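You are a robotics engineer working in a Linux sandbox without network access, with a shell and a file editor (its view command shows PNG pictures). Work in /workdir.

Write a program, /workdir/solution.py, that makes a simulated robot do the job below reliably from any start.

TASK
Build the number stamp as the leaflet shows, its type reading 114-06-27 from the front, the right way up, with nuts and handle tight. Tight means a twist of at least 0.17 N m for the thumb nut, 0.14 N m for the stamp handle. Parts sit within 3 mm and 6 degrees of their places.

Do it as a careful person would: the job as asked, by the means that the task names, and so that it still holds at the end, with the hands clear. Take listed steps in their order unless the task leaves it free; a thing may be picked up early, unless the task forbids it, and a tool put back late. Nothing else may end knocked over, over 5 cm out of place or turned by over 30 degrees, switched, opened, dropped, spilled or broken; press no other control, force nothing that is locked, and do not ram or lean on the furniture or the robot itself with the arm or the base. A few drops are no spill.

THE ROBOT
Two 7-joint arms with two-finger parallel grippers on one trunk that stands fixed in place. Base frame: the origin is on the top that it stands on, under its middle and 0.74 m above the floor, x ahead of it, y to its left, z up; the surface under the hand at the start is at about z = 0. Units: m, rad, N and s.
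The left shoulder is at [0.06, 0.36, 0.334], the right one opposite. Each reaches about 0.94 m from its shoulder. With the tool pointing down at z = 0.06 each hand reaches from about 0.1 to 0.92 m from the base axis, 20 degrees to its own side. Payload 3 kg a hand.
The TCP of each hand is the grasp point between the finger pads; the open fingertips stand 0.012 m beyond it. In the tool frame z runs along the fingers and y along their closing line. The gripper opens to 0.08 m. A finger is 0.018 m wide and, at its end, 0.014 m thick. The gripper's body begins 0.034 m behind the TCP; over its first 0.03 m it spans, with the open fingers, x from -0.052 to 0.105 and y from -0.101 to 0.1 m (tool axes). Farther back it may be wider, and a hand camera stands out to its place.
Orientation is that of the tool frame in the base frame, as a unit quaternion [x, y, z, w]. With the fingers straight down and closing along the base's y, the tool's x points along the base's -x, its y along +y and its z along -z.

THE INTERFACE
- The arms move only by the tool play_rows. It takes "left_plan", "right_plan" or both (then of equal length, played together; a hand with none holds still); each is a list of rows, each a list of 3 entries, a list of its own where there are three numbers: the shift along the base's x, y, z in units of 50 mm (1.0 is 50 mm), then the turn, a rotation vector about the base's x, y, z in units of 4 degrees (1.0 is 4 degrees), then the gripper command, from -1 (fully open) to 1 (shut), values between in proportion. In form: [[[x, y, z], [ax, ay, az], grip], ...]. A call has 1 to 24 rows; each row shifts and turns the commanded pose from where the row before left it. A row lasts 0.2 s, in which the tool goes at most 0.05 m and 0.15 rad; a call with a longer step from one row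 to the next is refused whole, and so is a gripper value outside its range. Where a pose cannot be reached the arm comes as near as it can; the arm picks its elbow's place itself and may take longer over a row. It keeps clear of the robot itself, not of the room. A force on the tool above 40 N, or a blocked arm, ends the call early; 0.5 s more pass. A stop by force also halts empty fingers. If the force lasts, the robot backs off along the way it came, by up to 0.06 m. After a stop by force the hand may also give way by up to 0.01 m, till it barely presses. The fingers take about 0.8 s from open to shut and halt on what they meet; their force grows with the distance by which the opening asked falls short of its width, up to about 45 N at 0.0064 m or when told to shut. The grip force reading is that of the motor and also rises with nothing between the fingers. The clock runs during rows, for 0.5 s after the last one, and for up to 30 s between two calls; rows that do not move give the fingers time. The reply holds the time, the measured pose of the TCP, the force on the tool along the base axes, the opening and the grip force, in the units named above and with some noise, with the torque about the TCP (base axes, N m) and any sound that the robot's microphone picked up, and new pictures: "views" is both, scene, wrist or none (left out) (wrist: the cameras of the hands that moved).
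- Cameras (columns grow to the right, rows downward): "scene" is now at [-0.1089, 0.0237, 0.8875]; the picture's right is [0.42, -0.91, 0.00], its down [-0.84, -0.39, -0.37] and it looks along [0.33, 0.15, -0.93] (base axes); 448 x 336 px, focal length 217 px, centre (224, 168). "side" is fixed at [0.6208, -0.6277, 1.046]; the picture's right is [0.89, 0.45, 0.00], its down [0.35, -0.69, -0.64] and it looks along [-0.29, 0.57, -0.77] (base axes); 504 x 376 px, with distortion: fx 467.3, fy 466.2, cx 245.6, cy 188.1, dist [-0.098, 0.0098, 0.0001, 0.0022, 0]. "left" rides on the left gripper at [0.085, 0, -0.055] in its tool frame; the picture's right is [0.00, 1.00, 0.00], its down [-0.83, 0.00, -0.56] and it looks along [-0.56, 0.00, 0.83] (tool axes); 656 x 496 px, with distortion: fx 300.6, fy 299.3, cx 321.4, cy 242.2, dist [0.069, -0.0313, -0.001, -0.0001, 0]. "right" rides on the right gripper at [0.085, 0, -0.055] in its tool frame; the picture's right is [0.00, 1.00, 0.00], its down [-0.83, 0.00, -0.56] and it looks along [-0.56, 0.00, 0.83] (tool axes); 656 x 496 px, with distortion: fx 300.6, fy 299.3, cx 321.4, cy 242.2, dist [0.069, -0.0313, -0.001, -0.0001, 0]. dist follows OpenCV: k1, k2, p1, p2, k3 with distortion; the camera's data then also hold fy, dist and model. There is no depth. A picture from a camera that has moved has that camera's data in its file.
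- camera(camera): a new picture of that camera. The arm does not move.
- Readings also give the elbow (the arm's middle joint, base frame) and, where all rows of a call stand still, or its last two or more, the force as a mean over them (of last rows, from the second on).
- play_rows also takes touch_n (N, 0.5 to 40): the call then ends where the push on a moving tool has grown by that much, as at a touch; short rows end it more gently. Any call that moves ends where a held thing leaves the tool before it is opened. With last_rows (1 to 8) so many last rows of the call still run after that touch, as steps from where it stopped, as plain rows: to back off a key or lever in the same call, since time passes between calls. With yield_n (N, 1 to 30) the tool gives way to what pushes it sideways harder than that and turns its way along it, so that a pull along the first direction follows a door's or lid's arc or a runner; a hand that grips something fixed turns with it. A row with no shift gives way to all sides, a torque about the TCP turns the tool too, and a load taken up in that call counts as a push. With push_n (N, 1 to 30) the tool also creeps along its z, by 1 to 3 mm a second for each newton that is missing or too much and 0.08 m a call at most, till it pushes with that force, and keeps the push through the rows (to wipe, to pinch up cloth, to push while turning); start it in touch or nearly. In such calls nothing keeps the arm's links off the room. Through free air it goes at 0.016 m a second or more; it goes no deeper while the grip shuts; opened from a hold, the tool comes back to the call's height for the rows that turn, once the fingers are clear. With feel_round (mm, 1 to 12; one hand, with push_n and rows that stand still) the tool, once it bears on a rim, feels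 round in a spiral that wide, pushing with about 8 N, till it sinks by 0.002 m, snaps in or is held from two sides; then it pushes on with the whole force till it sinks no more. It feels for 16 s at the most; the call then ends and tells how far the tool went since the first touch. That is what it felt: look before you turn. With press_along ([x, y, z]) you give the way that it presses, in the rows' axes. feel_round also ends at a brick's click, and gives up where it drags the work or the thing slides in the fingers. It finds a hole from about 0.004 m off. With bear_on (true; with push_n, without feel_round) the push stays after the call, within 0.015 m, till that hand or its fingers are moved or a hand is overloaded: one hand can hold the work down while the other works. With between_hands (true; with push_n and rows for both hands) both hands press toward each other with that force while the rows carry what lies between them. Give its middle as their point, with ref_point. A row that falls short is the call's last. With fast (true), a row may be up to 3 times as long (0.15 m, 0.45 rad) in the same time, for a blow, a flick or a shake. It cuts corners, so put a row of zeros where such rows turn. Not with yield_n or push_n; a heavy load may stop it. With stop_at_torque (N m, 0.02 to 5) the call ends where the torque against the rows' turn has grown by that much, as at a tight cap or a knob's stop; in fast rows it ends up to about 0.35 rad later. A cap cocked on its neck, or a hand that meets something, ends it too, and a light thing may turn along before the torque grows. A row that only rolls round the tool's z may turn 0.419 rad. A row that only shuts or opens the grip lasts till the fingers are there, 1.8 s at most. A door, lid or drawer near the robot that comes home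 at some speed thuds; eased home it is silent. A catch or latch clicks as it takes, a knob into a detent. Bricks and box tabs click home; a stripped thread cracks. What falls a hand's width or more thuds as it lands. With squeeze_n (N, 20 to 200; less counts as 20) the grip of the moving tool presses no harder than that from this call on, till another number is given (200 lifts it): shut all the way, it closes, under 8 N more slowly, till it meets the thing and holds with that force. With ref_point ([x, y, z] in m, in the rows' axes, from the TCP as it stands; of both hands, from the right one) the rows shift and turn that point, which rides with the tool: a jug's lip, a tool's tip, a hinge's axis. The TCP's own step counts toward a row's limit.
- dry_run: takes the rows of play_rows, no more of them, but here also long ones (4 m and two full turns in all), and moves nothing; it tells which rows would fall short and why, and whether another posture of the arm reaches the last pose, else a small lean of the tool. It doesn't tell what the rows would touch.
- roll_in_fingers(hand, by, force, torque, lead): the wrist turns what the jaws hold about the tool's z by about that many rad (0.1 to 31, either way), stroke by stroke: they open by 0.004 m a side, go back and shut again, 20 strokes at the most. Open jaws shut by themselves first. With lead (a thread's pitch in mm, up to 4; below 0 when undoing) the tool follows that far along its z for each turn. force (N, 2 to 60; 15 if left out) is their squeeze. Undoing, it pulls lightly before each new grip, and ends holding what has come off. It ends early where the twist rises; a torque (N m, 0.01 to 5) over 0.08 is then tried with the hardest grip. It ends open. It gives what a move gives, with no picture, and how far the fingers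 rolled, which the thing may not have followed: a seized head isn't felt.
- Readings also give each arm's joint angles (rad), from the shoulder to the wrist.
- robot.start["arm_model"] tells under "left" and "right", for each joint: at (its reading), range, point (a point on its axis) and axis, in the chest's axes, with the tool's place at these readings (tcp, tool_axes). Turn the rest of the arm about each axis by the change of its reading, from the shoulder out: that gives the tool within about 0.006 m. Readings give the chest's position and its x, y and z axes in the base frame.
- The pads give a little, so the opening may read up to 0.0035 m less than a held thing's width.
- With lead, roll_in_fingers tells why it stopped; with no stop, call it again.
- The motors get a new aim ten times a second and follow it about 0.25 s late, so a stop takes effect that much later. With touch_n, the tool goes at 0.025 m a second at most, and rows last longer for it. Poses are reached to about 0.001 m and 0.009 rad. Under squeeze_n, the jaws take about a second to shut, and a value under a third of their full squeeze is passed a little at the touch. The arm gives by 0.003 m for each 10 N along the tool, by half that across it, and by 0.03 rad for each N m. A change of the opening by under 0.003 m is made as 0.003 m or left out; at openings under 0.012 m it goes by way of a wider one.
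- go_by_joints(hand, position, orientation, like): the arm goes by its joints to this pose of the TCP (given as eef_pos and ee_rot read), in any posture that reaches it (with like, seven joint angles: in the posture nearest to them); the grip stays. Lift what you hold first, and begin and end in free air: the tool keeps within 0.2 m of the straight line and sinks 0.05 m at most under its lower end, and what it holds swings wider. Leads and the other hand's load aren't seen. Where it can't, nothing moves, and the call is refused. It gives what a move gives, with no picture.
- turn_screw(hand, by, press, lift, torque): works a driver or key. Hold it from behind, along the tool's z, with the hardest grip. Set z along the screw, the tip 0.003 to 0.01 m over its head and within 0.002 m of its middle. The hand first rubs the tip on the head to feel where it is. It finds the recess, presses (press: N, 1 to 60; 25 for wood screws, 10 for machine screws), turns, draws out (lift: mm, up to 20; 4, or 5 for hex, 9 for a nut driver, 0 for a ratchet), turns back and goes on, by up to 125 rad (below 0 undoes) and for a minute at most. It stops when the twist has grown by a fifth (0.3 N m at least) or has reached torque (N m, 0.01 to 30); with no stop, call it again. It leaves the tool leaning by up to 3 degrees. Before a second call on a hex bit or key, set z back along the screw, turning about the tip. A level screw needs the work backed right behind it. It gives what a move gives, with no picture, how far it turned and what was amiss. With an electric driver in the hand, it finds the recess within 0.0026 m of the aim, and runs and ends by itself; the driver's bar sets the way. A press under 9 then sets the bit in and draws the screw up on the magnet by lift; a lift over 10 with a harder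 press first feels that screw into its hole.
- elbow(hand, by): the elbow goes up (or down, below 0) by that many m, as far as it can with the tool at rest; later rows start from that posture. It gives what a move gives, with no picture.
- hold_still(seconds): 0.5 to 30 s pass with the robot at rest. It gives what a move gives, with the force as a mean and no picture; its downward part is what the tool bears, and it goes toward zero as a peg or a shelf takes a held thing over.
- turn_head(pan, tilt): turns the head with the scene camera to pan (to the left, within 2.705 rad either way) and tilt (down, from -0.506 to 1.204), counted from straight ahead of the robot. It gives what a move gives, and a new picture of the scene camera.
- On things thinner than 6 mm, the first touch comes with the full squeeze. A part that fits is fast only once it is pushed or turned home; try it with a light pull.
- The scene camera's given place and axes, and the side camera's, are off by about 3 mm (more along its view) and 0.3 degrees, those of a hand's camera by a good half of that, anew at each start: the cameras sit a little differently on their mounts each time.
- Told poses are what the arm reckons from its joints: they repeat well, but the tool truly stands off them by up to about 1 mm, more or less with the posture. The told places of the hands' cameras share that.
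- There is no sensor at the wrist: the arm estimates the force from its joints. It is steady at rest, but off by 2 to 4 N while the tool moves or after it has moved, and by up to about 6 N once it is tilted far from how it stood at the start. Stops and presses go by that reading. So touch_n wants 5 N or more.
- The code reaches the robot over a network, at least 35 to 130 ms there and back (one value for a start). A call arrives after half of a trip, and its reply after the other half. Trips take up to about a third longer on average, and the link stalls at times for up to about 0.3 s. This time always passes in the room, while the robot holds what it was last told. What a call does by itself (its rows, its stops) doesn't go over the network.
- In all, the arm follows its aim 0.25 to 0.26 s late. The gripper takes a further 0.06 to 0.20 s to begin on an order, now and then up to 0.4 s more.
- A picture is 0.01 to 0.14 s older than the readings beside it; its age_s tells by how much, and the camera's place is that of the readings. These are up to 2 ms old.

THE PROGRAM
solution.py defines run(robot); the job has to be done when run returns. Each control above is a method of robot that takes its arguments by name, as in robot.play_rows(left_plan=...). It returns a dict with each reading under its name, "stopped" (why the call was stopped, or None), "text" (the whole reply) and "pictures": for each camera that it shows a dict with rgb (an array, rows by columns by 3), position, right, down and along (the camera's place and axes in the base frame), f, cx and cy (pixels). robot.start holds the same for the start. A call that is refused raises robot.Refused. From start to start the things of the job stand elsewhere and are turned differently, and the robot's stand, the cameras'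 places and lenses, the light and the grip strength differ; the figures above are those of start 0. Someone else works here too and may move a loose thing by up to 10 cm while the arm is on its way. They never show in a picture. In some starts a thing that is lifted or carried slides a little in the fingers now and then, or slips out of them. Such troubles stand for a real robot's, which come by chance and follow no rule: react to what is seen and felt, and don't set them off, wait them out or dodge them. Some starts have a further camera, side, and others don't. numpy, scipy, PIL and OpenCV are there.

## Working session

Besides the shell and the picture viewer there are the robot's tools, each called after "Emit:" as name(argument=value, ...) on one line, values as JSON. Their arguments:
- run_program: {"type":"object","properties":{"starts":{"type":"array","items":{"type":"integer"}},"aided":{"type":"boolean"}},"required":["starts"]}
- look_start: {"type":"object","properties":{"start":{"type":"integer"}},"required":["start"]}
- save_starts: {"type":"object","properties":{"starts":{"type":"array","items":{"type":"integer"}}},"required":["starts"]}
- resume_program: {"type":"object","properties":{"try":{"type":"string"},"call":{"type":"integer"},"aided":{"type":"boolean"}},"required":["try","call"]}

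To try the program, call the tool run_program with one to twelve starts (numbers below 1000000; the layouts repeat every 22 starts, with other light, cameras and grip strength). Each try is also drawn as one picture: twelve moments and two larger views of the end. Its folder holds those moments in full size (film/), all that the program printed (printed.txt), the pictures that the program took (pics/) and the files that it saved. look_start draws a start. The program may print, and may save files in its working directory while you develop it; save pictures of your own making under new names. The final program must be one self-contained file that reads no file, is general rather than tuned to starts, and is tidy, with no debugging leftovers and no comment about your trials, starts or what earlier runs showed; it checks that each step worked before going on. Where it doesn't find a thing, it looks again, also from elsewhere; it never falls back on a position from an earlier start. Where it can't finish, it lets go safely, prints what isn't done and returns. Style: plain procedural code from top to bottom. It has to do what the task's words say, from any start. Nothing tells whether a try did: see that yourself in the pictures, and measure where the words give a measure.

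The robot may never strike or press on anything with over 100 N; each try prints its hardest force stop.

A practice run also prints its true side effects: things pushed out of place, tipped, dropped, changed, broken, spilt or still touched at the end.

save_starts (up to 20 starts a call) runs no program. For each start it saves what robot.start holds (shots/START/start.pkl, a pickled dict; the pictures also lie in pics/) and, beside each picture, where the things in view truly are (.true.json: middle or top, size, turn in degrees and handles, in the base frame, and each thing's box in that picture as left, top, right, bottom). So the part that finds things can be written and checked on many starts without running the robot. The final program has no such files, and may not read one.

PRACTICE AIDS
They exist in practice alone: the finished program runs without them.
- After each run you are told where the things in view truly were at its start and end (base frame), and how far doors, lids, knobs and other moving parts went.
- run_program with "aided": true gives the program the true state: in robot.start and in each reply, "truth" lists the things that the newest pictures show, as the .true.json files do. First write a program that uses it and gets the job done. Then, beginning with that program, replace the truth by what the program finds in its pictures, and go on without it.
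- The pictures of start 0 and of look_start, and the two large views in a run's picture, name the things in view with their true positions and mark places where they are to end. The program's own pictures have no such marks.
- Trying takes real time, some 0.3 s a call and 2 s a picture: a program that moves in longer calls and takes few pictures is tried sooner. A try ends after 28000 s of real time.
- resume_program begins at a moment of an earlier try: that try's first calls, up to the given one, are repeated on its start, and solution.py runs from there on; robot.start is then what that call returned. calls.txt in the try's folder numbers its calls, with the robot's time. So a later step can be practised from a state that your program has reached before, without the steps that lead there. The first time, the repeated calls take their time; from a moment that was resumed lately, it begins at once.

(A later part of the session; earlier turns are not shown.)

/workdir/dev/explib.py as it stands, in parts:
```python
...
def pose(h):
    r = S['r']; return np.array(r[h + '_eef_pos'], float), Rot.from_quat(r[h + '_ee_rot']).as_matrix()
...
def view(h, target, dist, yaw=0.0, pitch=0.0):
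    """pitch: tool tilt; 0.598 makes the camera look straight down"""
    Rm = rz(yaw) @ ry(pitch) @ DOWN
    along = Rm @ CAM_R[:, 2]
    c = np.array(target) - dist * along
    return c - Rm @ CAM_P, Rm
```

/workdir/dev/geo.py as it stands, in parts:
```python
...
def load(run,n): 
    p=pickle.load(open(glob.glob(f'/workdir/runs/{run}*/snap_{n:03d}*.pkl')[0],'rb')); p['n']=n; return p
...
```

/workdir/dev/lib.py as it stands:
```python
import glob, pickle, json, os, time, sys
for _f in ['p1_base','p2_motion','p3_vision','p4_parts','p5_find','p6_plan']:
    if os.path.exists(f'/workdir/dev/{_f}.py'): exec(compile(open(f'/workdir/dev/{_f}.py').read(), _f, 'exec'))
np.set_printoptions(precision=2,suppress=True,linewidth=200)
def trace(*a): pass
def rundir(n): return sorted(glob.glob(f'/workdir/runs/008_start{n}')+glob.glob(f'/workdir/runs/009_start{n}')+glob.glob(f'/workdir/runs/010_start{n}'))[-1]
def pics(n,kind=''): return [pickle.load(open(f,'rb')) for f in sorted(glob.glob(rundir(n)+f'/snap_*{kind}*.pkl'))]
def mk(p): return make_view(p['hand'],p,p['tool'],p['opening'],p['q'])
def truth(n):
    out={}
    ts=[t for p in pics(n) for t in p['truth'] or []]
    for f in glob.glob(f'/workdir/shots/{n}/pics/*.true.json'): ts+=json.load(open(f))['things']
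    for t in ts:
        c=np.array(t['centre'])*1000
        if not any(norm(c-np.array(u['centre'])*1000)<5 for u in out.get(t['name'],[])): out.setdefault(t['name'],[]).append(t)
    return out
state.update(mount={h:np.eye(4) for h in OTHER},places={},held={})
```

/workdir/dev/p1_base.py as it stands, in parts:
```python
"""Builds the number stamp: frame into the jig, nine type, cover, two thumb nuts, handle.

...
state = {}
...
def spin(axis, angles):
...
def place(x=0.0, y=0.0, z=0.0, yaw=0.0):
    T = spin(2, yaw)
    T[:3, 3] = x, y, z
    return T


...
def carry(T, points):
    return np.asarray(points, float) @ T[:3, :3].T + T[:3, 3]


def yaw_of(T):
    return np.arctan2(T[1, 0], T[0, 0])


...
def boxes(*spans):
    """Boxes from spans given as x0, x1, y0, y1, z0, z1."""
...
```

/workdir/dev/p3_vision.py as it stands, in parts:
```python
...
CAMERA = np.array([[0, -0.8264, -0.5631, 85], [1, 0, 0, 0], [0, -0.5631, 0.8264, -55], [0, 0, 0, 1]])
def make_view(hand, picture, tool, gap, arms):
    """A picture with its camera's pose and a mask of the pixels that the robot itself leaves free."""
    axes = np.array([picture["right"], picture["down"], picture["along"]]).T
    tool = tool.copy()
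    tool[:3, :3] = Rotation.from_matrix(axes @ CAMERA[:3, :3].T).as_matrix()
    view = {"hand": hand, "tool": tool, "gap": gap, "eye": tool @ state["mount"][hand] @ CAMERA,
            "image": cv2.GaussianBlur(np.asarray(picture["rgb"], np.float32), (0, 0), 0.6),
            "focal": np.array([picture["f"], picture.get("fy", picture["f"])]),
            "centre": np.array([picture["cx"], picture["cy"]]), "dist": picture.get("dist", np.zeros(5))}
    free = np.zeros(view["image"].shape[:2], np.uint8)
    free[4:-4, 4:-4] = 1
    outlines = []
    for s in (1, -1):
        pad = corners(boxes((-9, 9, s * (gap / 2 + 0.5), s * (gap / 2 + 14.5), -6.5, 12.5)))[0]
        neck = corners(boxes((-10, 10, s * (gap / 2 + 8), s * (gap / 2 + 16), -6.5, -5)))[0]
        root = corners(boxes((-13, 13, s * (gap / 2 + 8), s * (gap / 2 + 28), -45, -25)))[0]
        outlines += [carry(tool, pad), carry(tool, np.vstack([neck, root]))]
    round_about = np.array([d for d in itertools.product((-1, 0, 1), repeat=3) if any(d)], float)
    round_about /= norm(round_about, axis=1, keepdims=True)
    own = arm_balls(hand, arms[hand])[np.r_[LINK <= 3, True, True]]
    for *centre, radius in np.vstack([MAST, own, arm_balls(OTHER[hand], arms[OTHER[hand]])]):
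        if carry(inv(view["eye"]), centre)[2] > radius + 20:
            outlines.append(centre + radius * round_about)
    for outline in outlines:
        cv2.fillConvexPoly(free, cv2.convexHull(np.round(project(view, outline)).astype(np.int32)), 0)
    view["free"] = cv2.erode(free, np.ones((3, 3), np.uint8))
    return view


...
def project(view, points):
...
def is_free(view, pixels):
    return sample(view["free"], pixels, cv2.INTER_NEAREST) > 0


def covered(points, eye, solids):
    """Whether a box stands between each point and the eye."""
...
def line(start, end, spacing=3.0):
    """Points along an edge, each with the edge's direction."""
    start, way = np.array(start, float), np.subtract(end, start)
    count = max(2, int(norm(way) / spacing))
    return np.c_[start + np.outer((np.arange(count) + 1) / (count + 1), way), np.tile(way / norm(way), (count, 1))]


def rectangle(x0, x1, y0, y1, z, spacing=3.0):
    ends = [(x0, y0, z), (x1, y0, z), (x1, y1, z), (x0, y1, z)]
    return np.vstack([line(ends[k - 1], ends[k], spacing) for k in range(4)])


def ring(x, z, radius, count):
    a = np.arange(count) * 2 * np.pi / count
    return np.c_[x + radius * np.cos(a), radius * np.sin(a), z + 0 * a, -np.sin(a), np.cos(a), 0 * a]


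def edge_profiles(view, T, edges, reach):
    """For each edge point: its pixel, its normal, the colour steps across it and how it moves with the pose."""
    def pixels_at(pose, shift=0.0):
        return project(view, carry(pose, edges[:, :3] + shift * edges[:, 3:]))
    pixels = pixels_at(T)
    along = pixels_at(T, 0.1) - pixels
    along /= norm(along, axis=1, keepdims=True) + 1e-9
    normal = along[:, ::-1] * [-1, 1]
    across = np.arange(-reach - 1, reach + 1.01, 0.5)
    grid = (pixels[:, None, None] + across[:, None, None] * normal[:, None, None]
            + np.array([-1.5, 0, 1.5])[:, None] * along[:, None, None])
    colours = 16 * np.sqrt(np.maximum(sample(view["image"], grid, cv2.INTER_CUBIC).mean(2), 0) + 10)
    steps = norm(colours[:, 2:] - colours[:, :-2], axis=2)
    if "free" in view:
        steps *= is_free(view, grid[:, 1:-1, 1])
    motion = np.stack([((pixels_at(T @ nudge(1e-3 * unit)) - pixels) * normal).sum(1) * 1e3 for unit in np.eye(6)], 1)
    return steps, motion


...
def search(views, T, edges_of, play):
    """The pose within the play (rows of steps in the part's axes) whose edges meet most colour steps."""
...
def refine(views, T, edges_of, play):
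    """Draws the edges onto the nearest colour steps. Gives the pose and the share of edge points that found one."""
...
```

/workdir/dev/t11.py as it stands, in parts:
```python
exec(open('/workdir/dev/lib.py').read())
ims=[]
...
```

View /tmp/m.png

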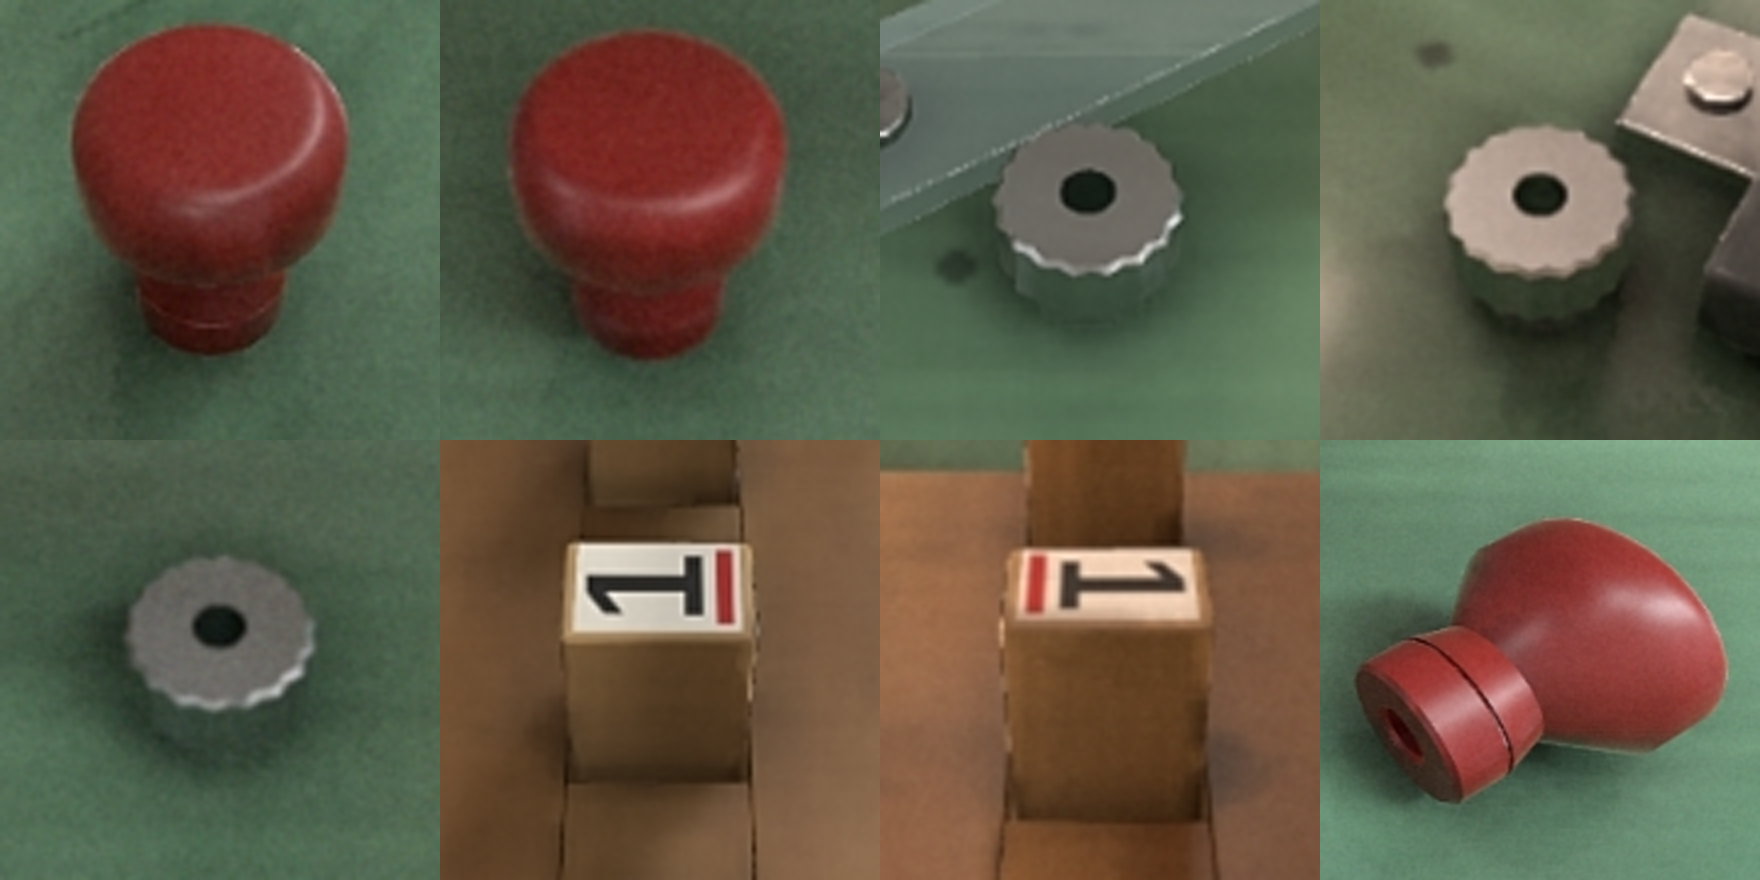

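```bash
cd /workdir/dev; cat > p4_parts.py <<'E'


# ---------------------------------------------------------------- the parts

STUD, PITCH = 100.0, 18.0
FINGER_EDGES = [((9.1, 1.5, 8.75), (9.3, 8.0, 8.7)), ((8.66, 9.35, 7.0), (8.72, 9.33, -7.5)),
                ((-7.45, 1.5, -6.45), (-7.68, 7.0, -6.48)), ((7.86, 7.94, -6.22), (-6.14, 7.92, -6.23)),
                ((8.61, 14.38, 6.5), (8.68, 14.42, -5.5)), ((-9.4, 9.87, -9.6), (-10.11, 15.45, -19.28)),
                ((8.98, 17.26, -8.75), (9.73, 21.93, -16.93))]
HANDLE_PROFILE = [(9, 0), (9, 10), (6.5, 10.1), (6.8, 13), (8.5, 17), (11.5, 22), (14, 26), (15, 29.5), (14.4, 32.5),
                  (12.5, 35), (10, 36)]


def turned(x, profile, spacing=1.5):
    """Points, with their normals, on the round surface that a profile of (radius, z) sweeps about an upright axis."""
    skin = []
    for start, end in zip(profile, profile[1:]):
        radius, z, dr, dz = line((start[0], 0, start[1]), (end[0], 0, end[1]), spacing)[:, [0, 2, 3, 5]].T
        for a in np.arange(48) * np.pi / 24:
            c, s = np.cos(a), np.sin(a)
            skin.append(np.c_[x + radius * c, radius * s, z, dz * c, dz * s, -dr])
    return np.vstack(skin)


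def outline(spans, edges, skin=(), screens=None):
    """A part's boxes, its sharp edges, its round surfaces and the boxes that hide what lies behind them."""
    return {"solids": boxes(*spans), "edges": np.vstack(edges), "skin": np.vstack([np.zeros((0, 6)), *skin]),
            "screens": boxes(*(spans if screens is None else screens))}


def jig_shape():
    spans = [(-129.5, 129.5, -34, 34, 0, 13.8), (-118.5, 118.5, 16.9, 20.2, 0, 23.7), (-152, 152, -11.5, 11.5, 0, 4)]
    edges = [rectangle(-129.3, 129.3, -33.9, 33.9, 13.8, 4), rectangle(-129.5, 129.5, -34, 34, 0, 6)]
    for s in (1, -1):
        spans += [(s * 10.6, s * 118.5, -20.2, -16.9, 0, 23.7), (s * 115, s * 118.5, -20.2, 20.2, 0, 23.7),
                  (s * 88, s * 115, -16.9, 16.9, 0, 16.8), (s * 137, s * 147, -5, 5, 0, 7)]
        edges += [line((s * 88.1, -16.9, 16.8), (s * 88.1, 16.9, 16.8)), line((s * 152, -11.5, 3), (s * 152, 11.5, 3))]
        edges += [line((s * 130, y, 3), (s * 152, y, 3)) for y in (-11.5, 11.5)]
        for x, y in ((118.5, 20.2), (115, 16.9)):
            edges += [line((0, y, 23.6), (s * x, y, 23.6), 4), line((s * 10.6, -y, 23.6), (s * x, -y, 23.6), 4),
                      line((s * x, -y, 23.6), (s * x, y, 23.6), 2)]
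    return outline(spans, edges)


def frame_shape():
    spans = [(-114, 114, -16, 16, 0, 14.8), (-9, 9, -30, -16, 0, 5.5)]
    edges = [rectangle(-114, 114, -16, 16, 14.7), rectangle(-114, 114, -16, 16, 0, 5), rectangle(-9, 9, -30, -15, 5.5, 2)]
    edges += [rectangle(k * PITCH - 7.5, k * PITCH + 7.5, -10.5, 10.5, 14.7) for k in range(-4, 5)]
    skin, screens = [], list(spans)
    for x in (-STUD, STUD):
        spans += [(x - 7.3, x + 7.3, -7.3, 7.3, 0, 33.2), (x - 3, x + 3, -3, 3, 0, 46)]
        screens += [(x - 5.3, x + 5.3, -5.3, 5.3, 0, 33.2), (x - 2.2, x + 2.2, -2.2, 2.2, 0, 45)]
        edges += [ring(x, 33.2, 7.2, 16), ring(x, 46, 2.1, 8)]
        skin += [turned(x, [(7.3, 16), (7.3, 33)], 3), turned(x, [(3, 34), (3, 45)], 2)]
    return outline(spans, edges, skin, screens)


def type_shape():
    edges = [rectangle(-6.1, 6.1, -8.75, 8.75, 36, 1.2), rectangle(-7, 7, -10, 10, 3, 2.5)]
    edges += [line((x, y, 4), (x, y, 35), 2.5) for x in (-6.9, 6.9) for y in (-9.9, 9.9)]
    return outline([(-7, 7, -10, 10, 0, 36)], edges)


def cover_shape():
    edges = [rectangle(-114, 114, -15, 15, 5.5), rectangle(-114, 114, -15, 15, 0.5, 6), ring(0, 8.4, 6.4, 32),
             ring(-STUD, 5.5, 3.5, 16), ring(STUD, 5.5, 3.5, 16)]
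    return outline([(-114, 114, -15, 15, 0, 5.5), (-6.5, 6.5, -6.5, 6.5, 0, 8.4), (-3, 3, -3, 3, 0, 15)], edges,
                   screens=[(-114, 114, -15, 15, 0.5, 5.5)])


def leaflet_shape():
    board = place(y=-96.5) @ spin(0, -0.47) @ boxes((-210, 210, 0, 5, 0, 297))
    part = outline([(-210, 210, -96, 97, 0, 3), (-210, 210, -20, 97, 0, 150)], [line((-210, -96.5, 2), (210, -96.5, 2), 6)]
                   + [line((x, -96.5, 2), (x, 38, 265), 6) for x in (-210, 210)])
    return {**part, "solids": np.concatenate([part["solids"], board]), "screens": board}


SHAPES = {
    "jig": jig_shape(), "frame": frame_shape(), "type": type_shape(), "cover": cover_shape(), "leaflet": leaflet_shape(),
    "rack": outline([(-90, 90, -80, 80, 0, 16)], [rectangle(-90, 90, -80, 80, 16, 5), rectangle(-90, 90, -80, 80, 0, 8)]),
    "rest": outline([(-66, -54, -23, 23, 0, 12), (54, 66, -23, 23, 0, 12), (-54, 54, -5, 5, 0, 4)],
                    [rectangle(-66, -54, -23, 23, 12), rectangle(54, 66, -23, 23, 12), rectangle(-54, 54, -5, 5, 4)]),
    "nut": outline([(-11.5, 11.5, -11.5, 11.5, 0, 15)], [ring(0, 15, 11.1, 48), ring(0, 15, 3.3, 32)], screens=[(-8, 8, -8, 8, 0, 15)]),
    "handle": outline([(-9, 9, -9, 9, 0, 18), (-15, 15, -15, 15, 18, 36)], [ring(0, 0, 9, 32)], [turned(0, HANDLE_PROFILE)],
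                      [(-6.4, 6.4, -6.4, 6.4, 0, 10), (-7, 7, -7, 7, 19, 34), (-10, 10, -10, 10, 26, 33)]),
}


def kind(name):
    return name.split()[0]


def shape(name):
    return SHAPES[kind(name)]


def edges_in_sight(name):
    """Gives the function that lists which of a part's edges a view shows when the part has a pose."""
    part = shape(name)

    def edges_of(view, T):
        eye = carry(inv(T), view["eye"][:3, 3])
        rays = eye - part["skin"][:, :3]
        rays /= norm(rays, axis=1, keepdims=True)
        grazing = np.abs((rays * part["skin"][:, 3:]).sum(1)) < 0.06
        edges = np.vstack([part["edges"], np.c_[part["skin"][grazing, :3], np.cross(rays, part["skin"][:, 3:])[grazing]]])
        edges = edges[is_free(view, project(view, carry(T, edges[:, :3]))) & ~covered(edges[:, :3], eye, part["screens"])]
        others = [P @ shape(other)["screens"] for other, P in view["things"].items()
                  if other != name and other != "cover" and norm(P[:3, 3] - T[:3, 3]) < 330]
        return edges[~covered(carry(T, edges[:, :3]), view["eye"][:3, 3], np.concatenate([boxes()] + others))]
    return edges_of


def play_about(T, pivot, sizes):
    """Steps of these sizes along and about a pivot pose's axes, written in the axes of the part at T."""
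    local = inv(T) @ pivot
    shifts = np.c_[local[:3, :3].T, np.zeros((3, 3))]
    turns = np.c_[np.cross(local[:3, 3], local[:3, :3].T), local[:3, :3].T]
    return (np.vstack([shifts, turns]) * np.array(sizes)[:, None])[np.nonzero(sizes)]


def fit(name, views, T, wide, fine, pivot=None):
    """Fits a part to views: a search over the wide play, then a refinement within the fine one."""
    edges_of = edges_in_sight(name)
    if pivot is None:
        pivot = place(*T[:3, 3], yaw_of(T))
    if any(wide):
        T = search(views, T, edges_of, play_about(T, pivot, wide))
    return refine(views, T, edges_of, play_about(T, pivot, fine))


def finger_edges(view, _):
    half = [0, view["gap"] / 2, 0]
    return np.vstack([line(np.add(a, half) * [1, s, 1], np.add(b, half) * [1, s, 1], 1.2)
                      for s in (1, -1) for a, b in FINGER_EDGES])


def camera_mount(views):
    """How the camera sits on its mount, found from where its own fingers show, and how well they fit."""
    bare = [{**view, "eye": CAMERA, "free": np.ones_like(view["free"])} for view in views]
    T = search(bare, np.eye(4), finger_edges, np.diag([4.5, 4.5, 5.5, 0, 0, 0])[:3])
    T, met = refine(bare, T, finger_edges, np.diag([2, 2, 2, 0.003, 0.003, 0.003]))
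    return inv(T), met
E
python3 - <<'E'
s=open('p3_vision.py').read()
s=s.replace("""    if "free" in view:
        steps *= is_free(view, grid[:, 1:-1, 1])
""","""    steps *= is_free(view, grid[:, 1:-1, 1])
""")
s=s.replace("""picture.get("dist", np.zeros(5))}
""","""picture.get("dist", np.zeros(5)),
            "things": state["places"]}
""")
s=s.replace("(-9, 9, s * (gap / 2 + 0.5), s * (gap / 2 + 14.5), -6.5, 12.5)","(-8, 9, s * (gap / 2 + 0.3), s * (gap / 2 + 14.5), -7, 9)")
open('p3_vision.py','w').write(s)
E
cat >> lib.py <<'E'
def calib(n):
    f=f'/tmp/mount{n}.pkl'
    if not os.path.exists(f):
        P=pics(n)[:11]; pickle.dump({P[i]['hand']:camera_mount([mk(p) for p in P[i:i+3]])[0] for i in (0,6)},open(f,'wb'))
    state['mount']=pickle.load(open(f,'rb'))
def true_pose(t,kind_):
    c=np.array(t['centre'])*1000; T=place(c[0],c[1],t['foot_top_z'][0]*1000,np.radians(t['yaw']))
    return T@place(y=7) if kind_=='frame' else T
def overlay(v,items,scale=3):
    im=cv2.resize(np.clip(v['image'],0,255).astype(np.uint8),None,fx=scale,fy=scale,interpolation=cv2.INTER_CUBIC)
    for name,T in items:
        for u in project(v,carry(T,edges_in_sight(name)(v,T)[:,:3])): cv2.circle(im,(int((u[0]+.5)*scale),int((u[1]+.5)*scale)),1,(0,255,255),-1)
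    return im
def crop(v,items,half=60,scale=3,at=None):
    im=np.pad(overlay(v,items,scale),((900,900),(900,900),(0,0))); u=(np.clip(project(v,items[0][1][:3,3]+[0,0,12] if at is None else at),0,[655,495])*scale).astype(int)+900; h=int(half*scale)
    return im[u[1]-h:u[1]+h,u[0]-h:u[0]+h][::-1,::-1]
def sheet(ims,cols,f='/tmp/m.png'):
    ims=list(ims)+[0*ims[0]]*(-len(ims)%cols); cv2.imwrite(f,np.vstack([np.hstack(ims[i:i+cols]) for i in range(0,len(ims),cols)])[...,::-1])
E
cat > t12.py <<'E'
exec(open('/workdir/dev/lib.py').read())
ims=[]; lab=[]
for n in range(1,22):
    if n==3: continue
    calib(n); tr=truth(n); out=f'{n:2d}'
    for k,names in (('handle',['stamp handle']),('nut',['thumb nut']),('type',['number type']),('frame',['stamp frame']),('cover',['stamp cover'])):
        for p in pics(n,k+'hover')[:1]:
            v=mk(p); t=min(tr[names[0]],key=lambda t:norm(np.array(t['centre'][:2])*1000-p['tool'][:2,3])); T0=true_pose(t,k)
            if t['tilt']: continue
            T,m=fit(k,[v],T0,(3,3,0,0,0,.02*(k in('frame','cover'))),(3,3,2*(k in('frame','cover')),0,0,.03))
            out+=f' | {k} {T[:3,3]-T0[:3,3]} {m:.2f}'
            if n in(6,9,14,15) and k not in ('frame','cover'): ims.append(crop(v,[(k,T)],55,3.5))
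    print(out.replace('  ',' ').replace('  ',' '))
sheet(ims,4)
E
time python3 t12.py
```

```text
 1 | handle [-1.59 3.77 0. ] 0.79 | nut [-0.22 -0.11 0. ] 0.80 | type [ 1.25 -0.52 0. ] 0.80 | cover [0.94 0.23 1.16] 0.88
 2 | handle [1.63 0.34 0. ] 0.77 | nut [ 0.24 -0.45 0. ] 0.76 | type [-0.38 -0.16 0. ] 0.74 | frame [-0.15 -1.21 0.36] 0.87
 4 | handle [-0.56 -2.8 0. ] 0.79 | nut [-0.55 -0.32 0. ] 0.80 | cover [0.02 0.3 0.97] 0.93
 5 | handle [ 0.94 -0.57 0. ] 0.65 | nut [-0.47 -0.46 0. ] 0.83 | type [0.78 0.13 0. ] 0.89 | frame [-0.6 0.3 -0.01] 0.97 | cover [ 0.17 -0.92 -0.25] 0.88
 6 | handle [0.31 0.34 0. ] 0.65 | nut [0.02 0.55 0. ] 0.81 | type [-0.65 -0.5 0. ] 0.75 | frame [0.46 0.12 0.52] 0.95 | cover [-1.16 0.64 0.42] 0.94
 7 | nut [-0.46 -0.22 0. ] 0.77 | type [ 0.95 -1.34 0. ] 0.66 | frame [-0.24 -0.16 -0.01] 0.93
 8 | type [-0.89 0.17 0. ] 0.83
 9 | handle [-2.57 0.57 0. ] 0.79 | nut [-0.06 -0.89 0. ] 0.80 | type [0.21 0.22 0. ] 0.81 | frame [ 0.27 0.27 -0.08] 0.98 | cover [-0.31 0.69 0.58] 0.89
10 | handle [-2.26 -0.44 0. ] 0.68 | nut [-0.43 0.33 0. ] 0.84 | frame [-0.66 0.39 0.32] 0.98 | cover [-0.19 -0.36 1.63] 0.94
11 | handle [-0.35 -0.05 0. ] 0.66 | nut [-0.3 -0.4 0. ] 0.84
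12 | handle [-0.44 -0. 0. ] 0.78 | nut [ 0.56 -1.17 0. ] 0.69 | frame [ 0.14 -0.81 -0.08] 0.88 | cover [ 0.14 0.54 -0.24] 0.75
13 | nut [ 0.39 -0.34 0. ] 0.80 | type [ 0.33 -0.14 0. ] 0.82 | frame [ 0.3 -0.01 0.02] 0.95
14 | handle [-0.23 -2.27 0. ] 0.81 | nut [-0.2 -0.02 0. ] 0.84 | type [-0.73 -0.54 0. ] 0.76 | frame [-0.21 0.18 0.21] 0.98 | cover [0.07 0.76 1.29] 0.88
15 | handle [0.13 0. 0. ] 0.59 | nut [-0.47 0.42 0. ] 0.86 | type [0.07 0.75 0. ] 0.85 | frame [-0.09 0.02 0.47] 0.82
16 | handle [-2.09 -0.27 0. ] 0.78 | nut [-0.23 -0.25 0. ] 0.71
17 | handle [ 0.64 -1.72 0. ] 0.76 | nut [0.6 0.26 0. ] 0.81 | frame [0.08 0.78 0.06] 0.95
18 | nut [-0.51 0.23 0. ] 0.84 | frame [ 0.26 0.12 -0.46] 0.98 | cover [ 0.08 0.62 -0.18] 0.94
19 | nut [ 0.42 -0.01 0. ] 0.74 | type [0.25 1.06 0. ] 0.86 | frame [ 0.53 -0.36 0.64] 0.93
20 | handle [-0.18 0.23 0. ] 0.52 | nut [-0.29 -0.29 0. ] 0.75 | type [-0.15 0.6 0. ] 0.82 | frame [ 0.03 -0.5 0.29] 0.97 | cover [-0.09 -0.56 0.34] 0.87
21 | nut [-0.24 -0.66 0. ] 0.79
real	0m6.112s
user	0m10.347s
sys	0m0.846s
```

View /tmp/m.png

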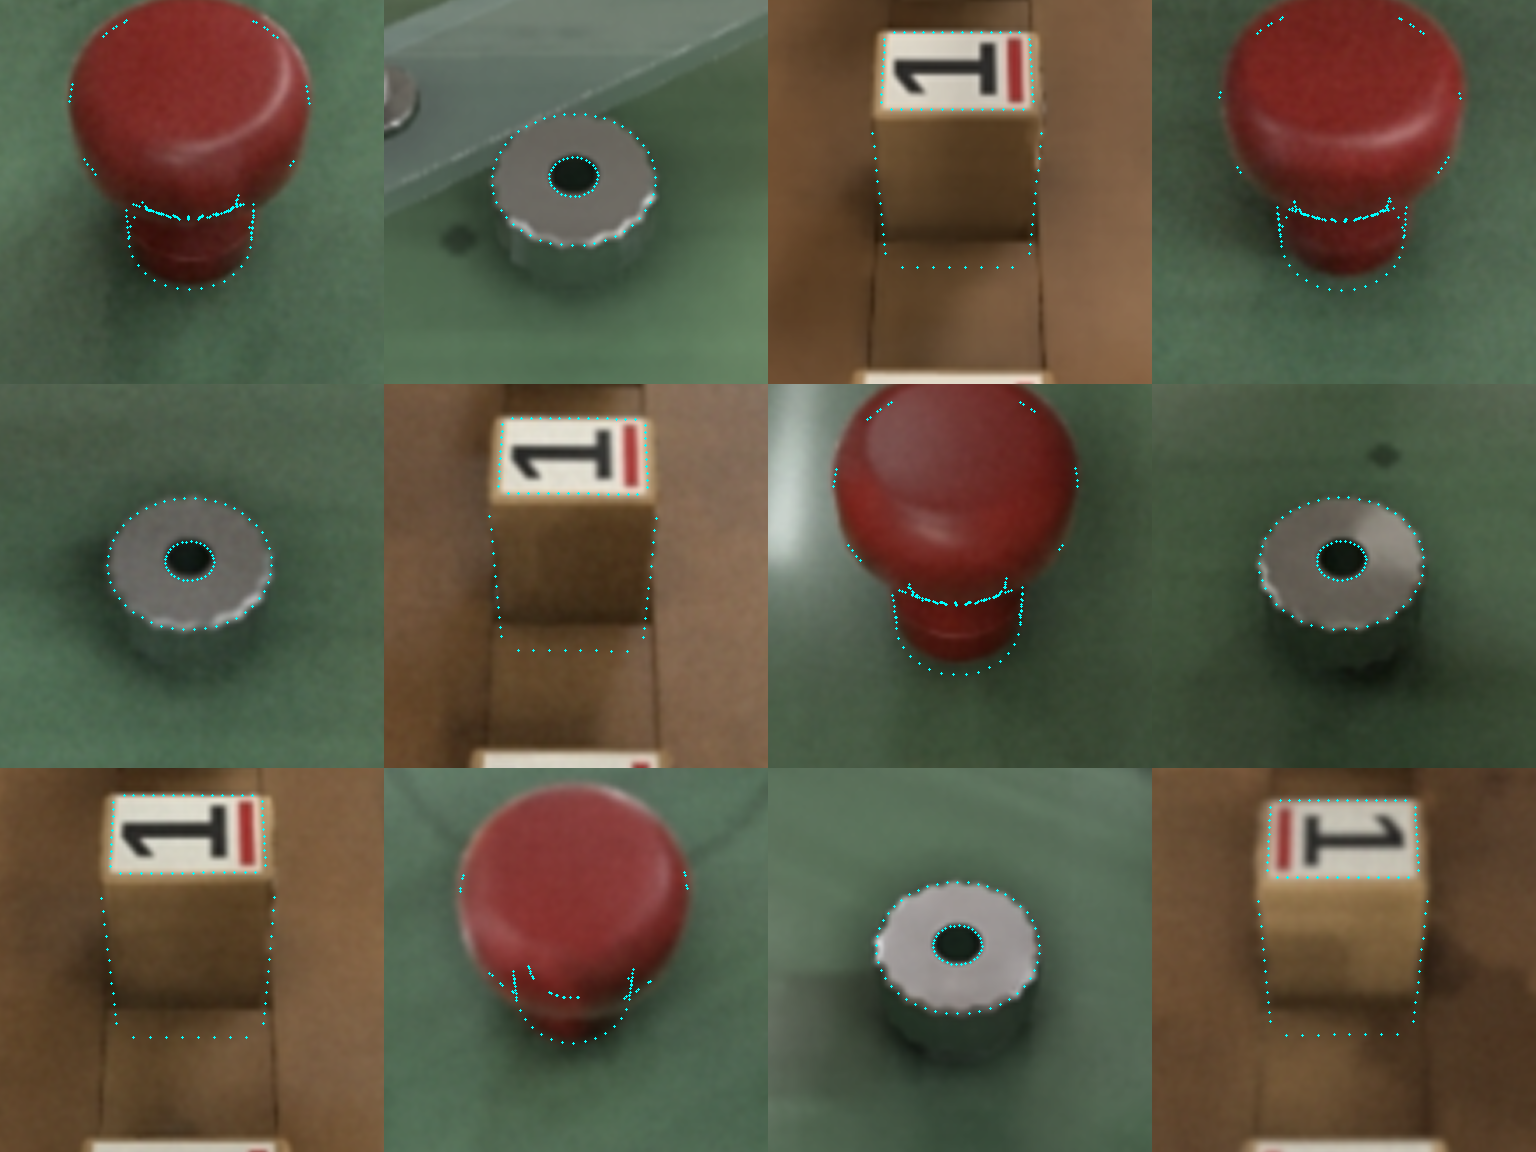

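```bash
cd /workdir; ls; ls dev; wc -l dev/p*.py dev/lib.py; cat dev/p1_base.py
```

```text
dev
pics
runs
shots
solution.py
start0
e1.py
e2.py
e3.py
e4.py
e5.py
explib.py
fitcol.py
geo.py
kin0.py
kin1.py
lib.py
mont.py
p1_base.py
p2_motion.py
p3_vision.py
p4_parts.py
show.py
t1.py
t10.py
t11.py
t12.py
t2.py
t3.py
t4.py
t5.py
t6.py
t7.py
t8.py
t9.py
vis0.py
  203 dev/p1_base.py
  192 dev/p2_motion.py
  153 dev/p3_vision.py
  143 dev/p4_parts.py
   35 dev/lib.py
  726 total
"""Builds the number stamp: frame into the jig, nine type, cover, two thumb nuts, handle.

Lengths are in mm and angles in rad. A pose is a 4 x 4 matrix; a box is the matrix that maps the
cube from -1 to 1 onto it. A part's x runs along its length and its -y points to its front.
"""
import itertools

import cv2
import numpy as np
from numpy.linalg import inv, norm
from scipy.spatial.transform import Rotation

state = {}


# ---------------------------------------------------------------- geometry

def spin(axis, angles):
    c, s = np.cos(angles), np.sin(angles)
    i, j = (axis + 1) % 3, (axis + 2) % 3
    M = np.zeros(np.shape(angles) + (4, 4)) + np.eye(4)
    M[..., i, i] = M[..., j, j] = c
    M[..., j, i], M[..., i, j] = s, -s
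    return M


def place(x=0.0, y=0.0, z=0.0, yaw=0.0):
    T = spin(2, yaw)
    T[:3, 3] = x, y, z
    return T


def nudge(step):
    """The pose made of a shift and a rotation vector."""
    T = place(*step[:3])
    T[:3, :3] = Rotation.from_rotvec(step[3:]).as_matrix()
    return T


def difference(start, goal):
    """The shift and the rotation vector, in base axes, that lead from one pose to another."""
    turn = Rotation.from_matrix(goal[:3, :3] @ start[:3, :3].T).as_rotvec()
    return goal[:3, 3] - start[:3, 3], turn


def carry(T, points):
    return np.asarray(points, float) @ T[:3, :3].T + T[:3, 3]


def yaw_of(T):
    return np.arctan2(T[1, 0], T[0, 0])


def raised(T, height):
    return place(z=height) @ T


def boxes(*spans):
    """Boxes from spans given as x0, x1, y0, y1, z0, z1."""
    ends = np.array(spans, float).reshape(-1, 3, 2)
    M = np.zeros((len(ends), 4, 4)) + np.eye(4)
    M[:, :3, 3] = ends.mean(2)
    M[:, [0, 1, 2], [0, 1, 2]] = np.abs(np.diff(ends)[..., 0]) / 2
    return M


def corners(solids):
    cube = np.array(list(itertools.product((-1, 1), (-1, 1), (-1, 1), (1,))), float)
    return (cube @ np.swapaxes(solids, -1, -2))[..., :3]


def lowest(solids):
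    return (solids[..., 2, 3] - np.abs(solids[..., 2, :3]).sum(-1)).min(-1)


def point_gap(points, solids):
    """Each point's distance from the nearest box."""
    gap = np.full(points.shape[:-1], np.inf)
    for solid in solids:
        half = norm(solid[:3, :3], axis=0)
        outside = np.maximum(np.abs((points - solid[:3, 3]) @ (solid[:3, :3] / half)) - half, 0)
        gap = np.minimum(gap, norm(outside, axis=-1))
    return gap


def box_gap(moving, solids, enough=30.0):
    """For each set of moving boxes, its least separation from the fixed boxes, up to enough."""
    flat = moving.reshape(-1, 4, 4)
    gap = np.full(len(flat), enough)
    reach = norm(flat[:, :3, :3], axis=(1, 2))
    for solid in solids:
        near = point_gap(flat[:, :3, 3], [solid]) < reach + enough
        A = np.swapaxes(flat[near, :3, :3], 1, 2)
        B = np.broadcast_to(solid[:3, :3].T, A.shape)
        axes = np.concatenate([A, B, np.cross(A[:, :, None], B[:, None] + 1e-6).reshape(-1, 9, 3)], 1)
        axes = axes / (norm(axes, axis=2, keepdims=True) + 1e-12)
        apart = np.abs(axes @ (flat[near, :3, 3] - solid[:3, 3])[..., None])[..., 0]
        apart -= np.abs(axes @ np.swapaxes(np.concatenate([A, B], 1), 1, 2)).sum(2)
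        gap[near] = np.minimum(gap[near], apart.max(1))
    return gap.reshape(moving.shape[:-2]).min(-1)


# ---------------------------------------------------------------- the arms

OTHER = {"left": "right", "right": "left"}
MIRROR = {"left": -1.0, "right": 1.0}
JOINT_MIN = np.array([-2.862, -1.728, -2.862, 0.105, -2.862, -0.576, -3.648])
JOINT_MAX = np.array([2.862, 1.728, 2.862, 3.037, 2.862, 3.124, 2.077])
PARKED = np.array([-1.1, -0.6, 0.0, 2.35, 0.0, 1.39, -0.3])
UPPER_ARM, ELBOW, FOREARM, WRIST, TOOL = 316.0, 82.5, 384.0, 88.0, 207.0
DOWN = spin(1, np.pi)
BALLS = np.array([  # link, x, y, z, radius
    (0, 0, -75, 0, 56), (0, 0, -25, -40, 60), (0, 0, 0, -110, 60), (0, 0, 0, -170, 60),
    (1, 0, 30, 0, 56), (1, 0, 80, 0, 56), (1, 0, 20, 60, 60), (1, 0, 0, 120, 60), (1, 0, 0, 170, 60),
    (2, 0, 0, -80, 60), (2, 80, 45, 0, 62), (3, 0, -45, 0, 62), (3, -80, 0, 80, 60),
    (4, 0, 0, -220, 60), (4, 0, 50, -180, 45), (4, 0, 80, -130, 35), (4, 0, 90, -80, 35),
    (4, 0, 30, 0, 55), (4, 0, 82, 0, 50), (5, 0, -9, 0, 50), (5, -85, 0, -35, 47), (5, -85, 0, 5, 47),
    (6, 0, 0, -137, 47), (6, 0, 0, -75, 45), (6, 0, 65, -105, 36), (6, 0, -65, -105, 36),
    (6, 0, 75, -60, 30), (6, 0, -75, -60, 30), (6, 82, 0, -60, 30), (6, 0, 38, -10, 22), (6, 0, -38, -10, 22)])
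LINK, RADIUS = BALLS[:, 0], BALLS[:, 4]
MAST = np.array([(0, 0, 35, 55), (0, 0, 95, 45)] + [(20 - 0.21 * z, 0, z, 24) for z in range(150, 900, 40)])


def shoulder(hand):
    return np.array([60.0, -360.0 * MIRROR[hand], 334.0])


def link_poses(hand, Q):
    """The poses of the seven links for each row of joint angles; the last one is the tool's."""
    Q = np.atleast_2d(Q)
    steps = [shoulder(hand), (0, 0, 0), (0, 0, UPPER_ARM), (ELBOW, 0, 0), (-ELBOW, 0, FOREARM), (0, 0, 0),
             (-WRIST, 0, TOOL)]
    T, chain = np.eye(4), []
    for k, step in enumerate(steps):
        T = T @ place(*step) @ (spin(1, Q[:, k]) if k % 2 else spin(2, MIRROR[hand] * Q[:, k]))
        chain.append(T)
    return np.stack(chain, 1)


def postures(hand, T):
    """All joint angles that put the tool at a pose, sampled over the last joint's range."""
    s = MIRROR[hand]
    q7 = np.linspace(JOINT_MIN[6], JOINT_MAX[6], 160)
    wrist = T @ spin(2, -s * q7) @ place(WRIST, 0, -TOOL)
    reach = np.einsum("nji,nj->ni", wrist[:, :3, :3], wrist[:, :3, 3] - shoulder(hand))
    upper, fore = np.hypot(UPPER_ARM, ELBOW), np.hypot(FOREARM, ELBOW)
    with np.errstate(invalid="ignore"):
        q4 = np.arccos(((reach ** 2).sum(1) - upper ** 2 - fore ** 2) / (2 * upper * fore))
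        q4 += np.arctan2(ELBOW, UPPER_ARM) + np.arctan2(ELBOW, FOREARM)
        seen = spin(1, -q4)[:, :3, :3] @ [ELBOW, 0, UPPER_ARM] + [-ELBOW, 0, FOREARM]
        spread = np.arccos(seen[:, 2] / np.hypot(reach[:, 0], reach[:, 2]))
    found = []
    for bend, flip in itertools.product((1, -1), (1, -1)):
        q6 = (bend * spread - np.arctan2(reach[:, 0], reach[:, 2]) + 1.5) % (2 * np.pi) - 1.5
        w = np.einsum("nij,nj->ni", spin(1, q6)[:, :3, :3], reach) * np.sign(seen[:, :1])
        q5 = np.arctan2(-w[:, 1], w[:, 0])
        R = wrist @ spin(1, -q6) @ spin(2, -q5) @ spin(1, -q4)
        q1 = np.arctan2(flip * R[:, 1, 2], flip * R[:, 0, 2])
        q2 = flip * np.arccos(np.clip(R[:, 2, 2], -1, 1))
        q3 = np.arctan2(flip * R[:, 2, 1], -flip * R[:, 2, 0])
        found.append(np.stack([s * q1, q2, s * q3, q4, s * q5, q6, q7], 1))
    Q = np.concatenate(found)
    return Q[np.all((Q > JOINT_MIN + 0.02) & (Q < JOINT_MAX - 0.02), axis=1)]


def ball_centres(links):
    own = links[:, LINK]
    return np.einsum("nkij,kj->nki", own[..., :3, :3], BALLS[:, 1:4]) + own[..., :3, 3]


def foot_balls(hand):
    x, y, _ = shoulder(hand)
    return np.array([(x, y, 50, 80), (x - 90, y, 50, 75)])


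def arm_balls(hand, q):
    return np.vstack([np.c_[ball_centres(link_poses(hand, q))[0], RADIUS], foot_balls(hand)])


def ball_gap(centres, radii, others):
    gaps = norm(centres[:, :, None] - others[..., None, :, :3], axis=3) - radii[:, None] - others[..., None, :, 3]
    return gaps.min((1, 2))


def arm_room(hand, Q, solids, other_q=PARKED):
    """By how much each posture exceeds the distances to keep from the robot, the bench and the boxes."""
    centres = ball_centres(link_poses(hand, Q))
    outer, inner, arm = LINK >= 4, LINK <= 1, (LINK >= 2) & (BALLS[:, 3] < -100) | (LINK >= 2) & (LINK <= 5)
    own = np.concatenate([centres[:, inner], np.broadcast_to(RADIUS[inner, None], (len(centres), inner.sum(), 1))], 2)
    return np.min([
        ball_gap(centres[:, ~inner], RADIUS[~inner], arm_balls(OTHER[hand], other_q)) - 62,
        ball_gap(centres[:, ~inner], RADIUS[~inner], MAST) - 20,
        ball_gap(centres[:, outer], RADIUS[outer], own) - 28,
        ball_gap(centres[:, outer], RADIUS[outer], foot_balls(hand)) - 15,
        (np.minimum(point_gap(centres[:, arm], solids), centres[:, arm, 2]) - RADIUS[arm]).min(1) - 15], axis=0)


def finger_boxes(opening):
    return boxes(*[(-width, width, s * opening / 2, s * (opening / 2 + thickness), z0, z1)
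                   for s in (1, -1) for width, thickness, z0, z1 in ((9, 14, -2, 12), (10.5, 27, -34, -2))])


BODY = boxes((-32, 32, -102, 102, -130, -34), (-52, 106, -30, 30, -90, -34))
```

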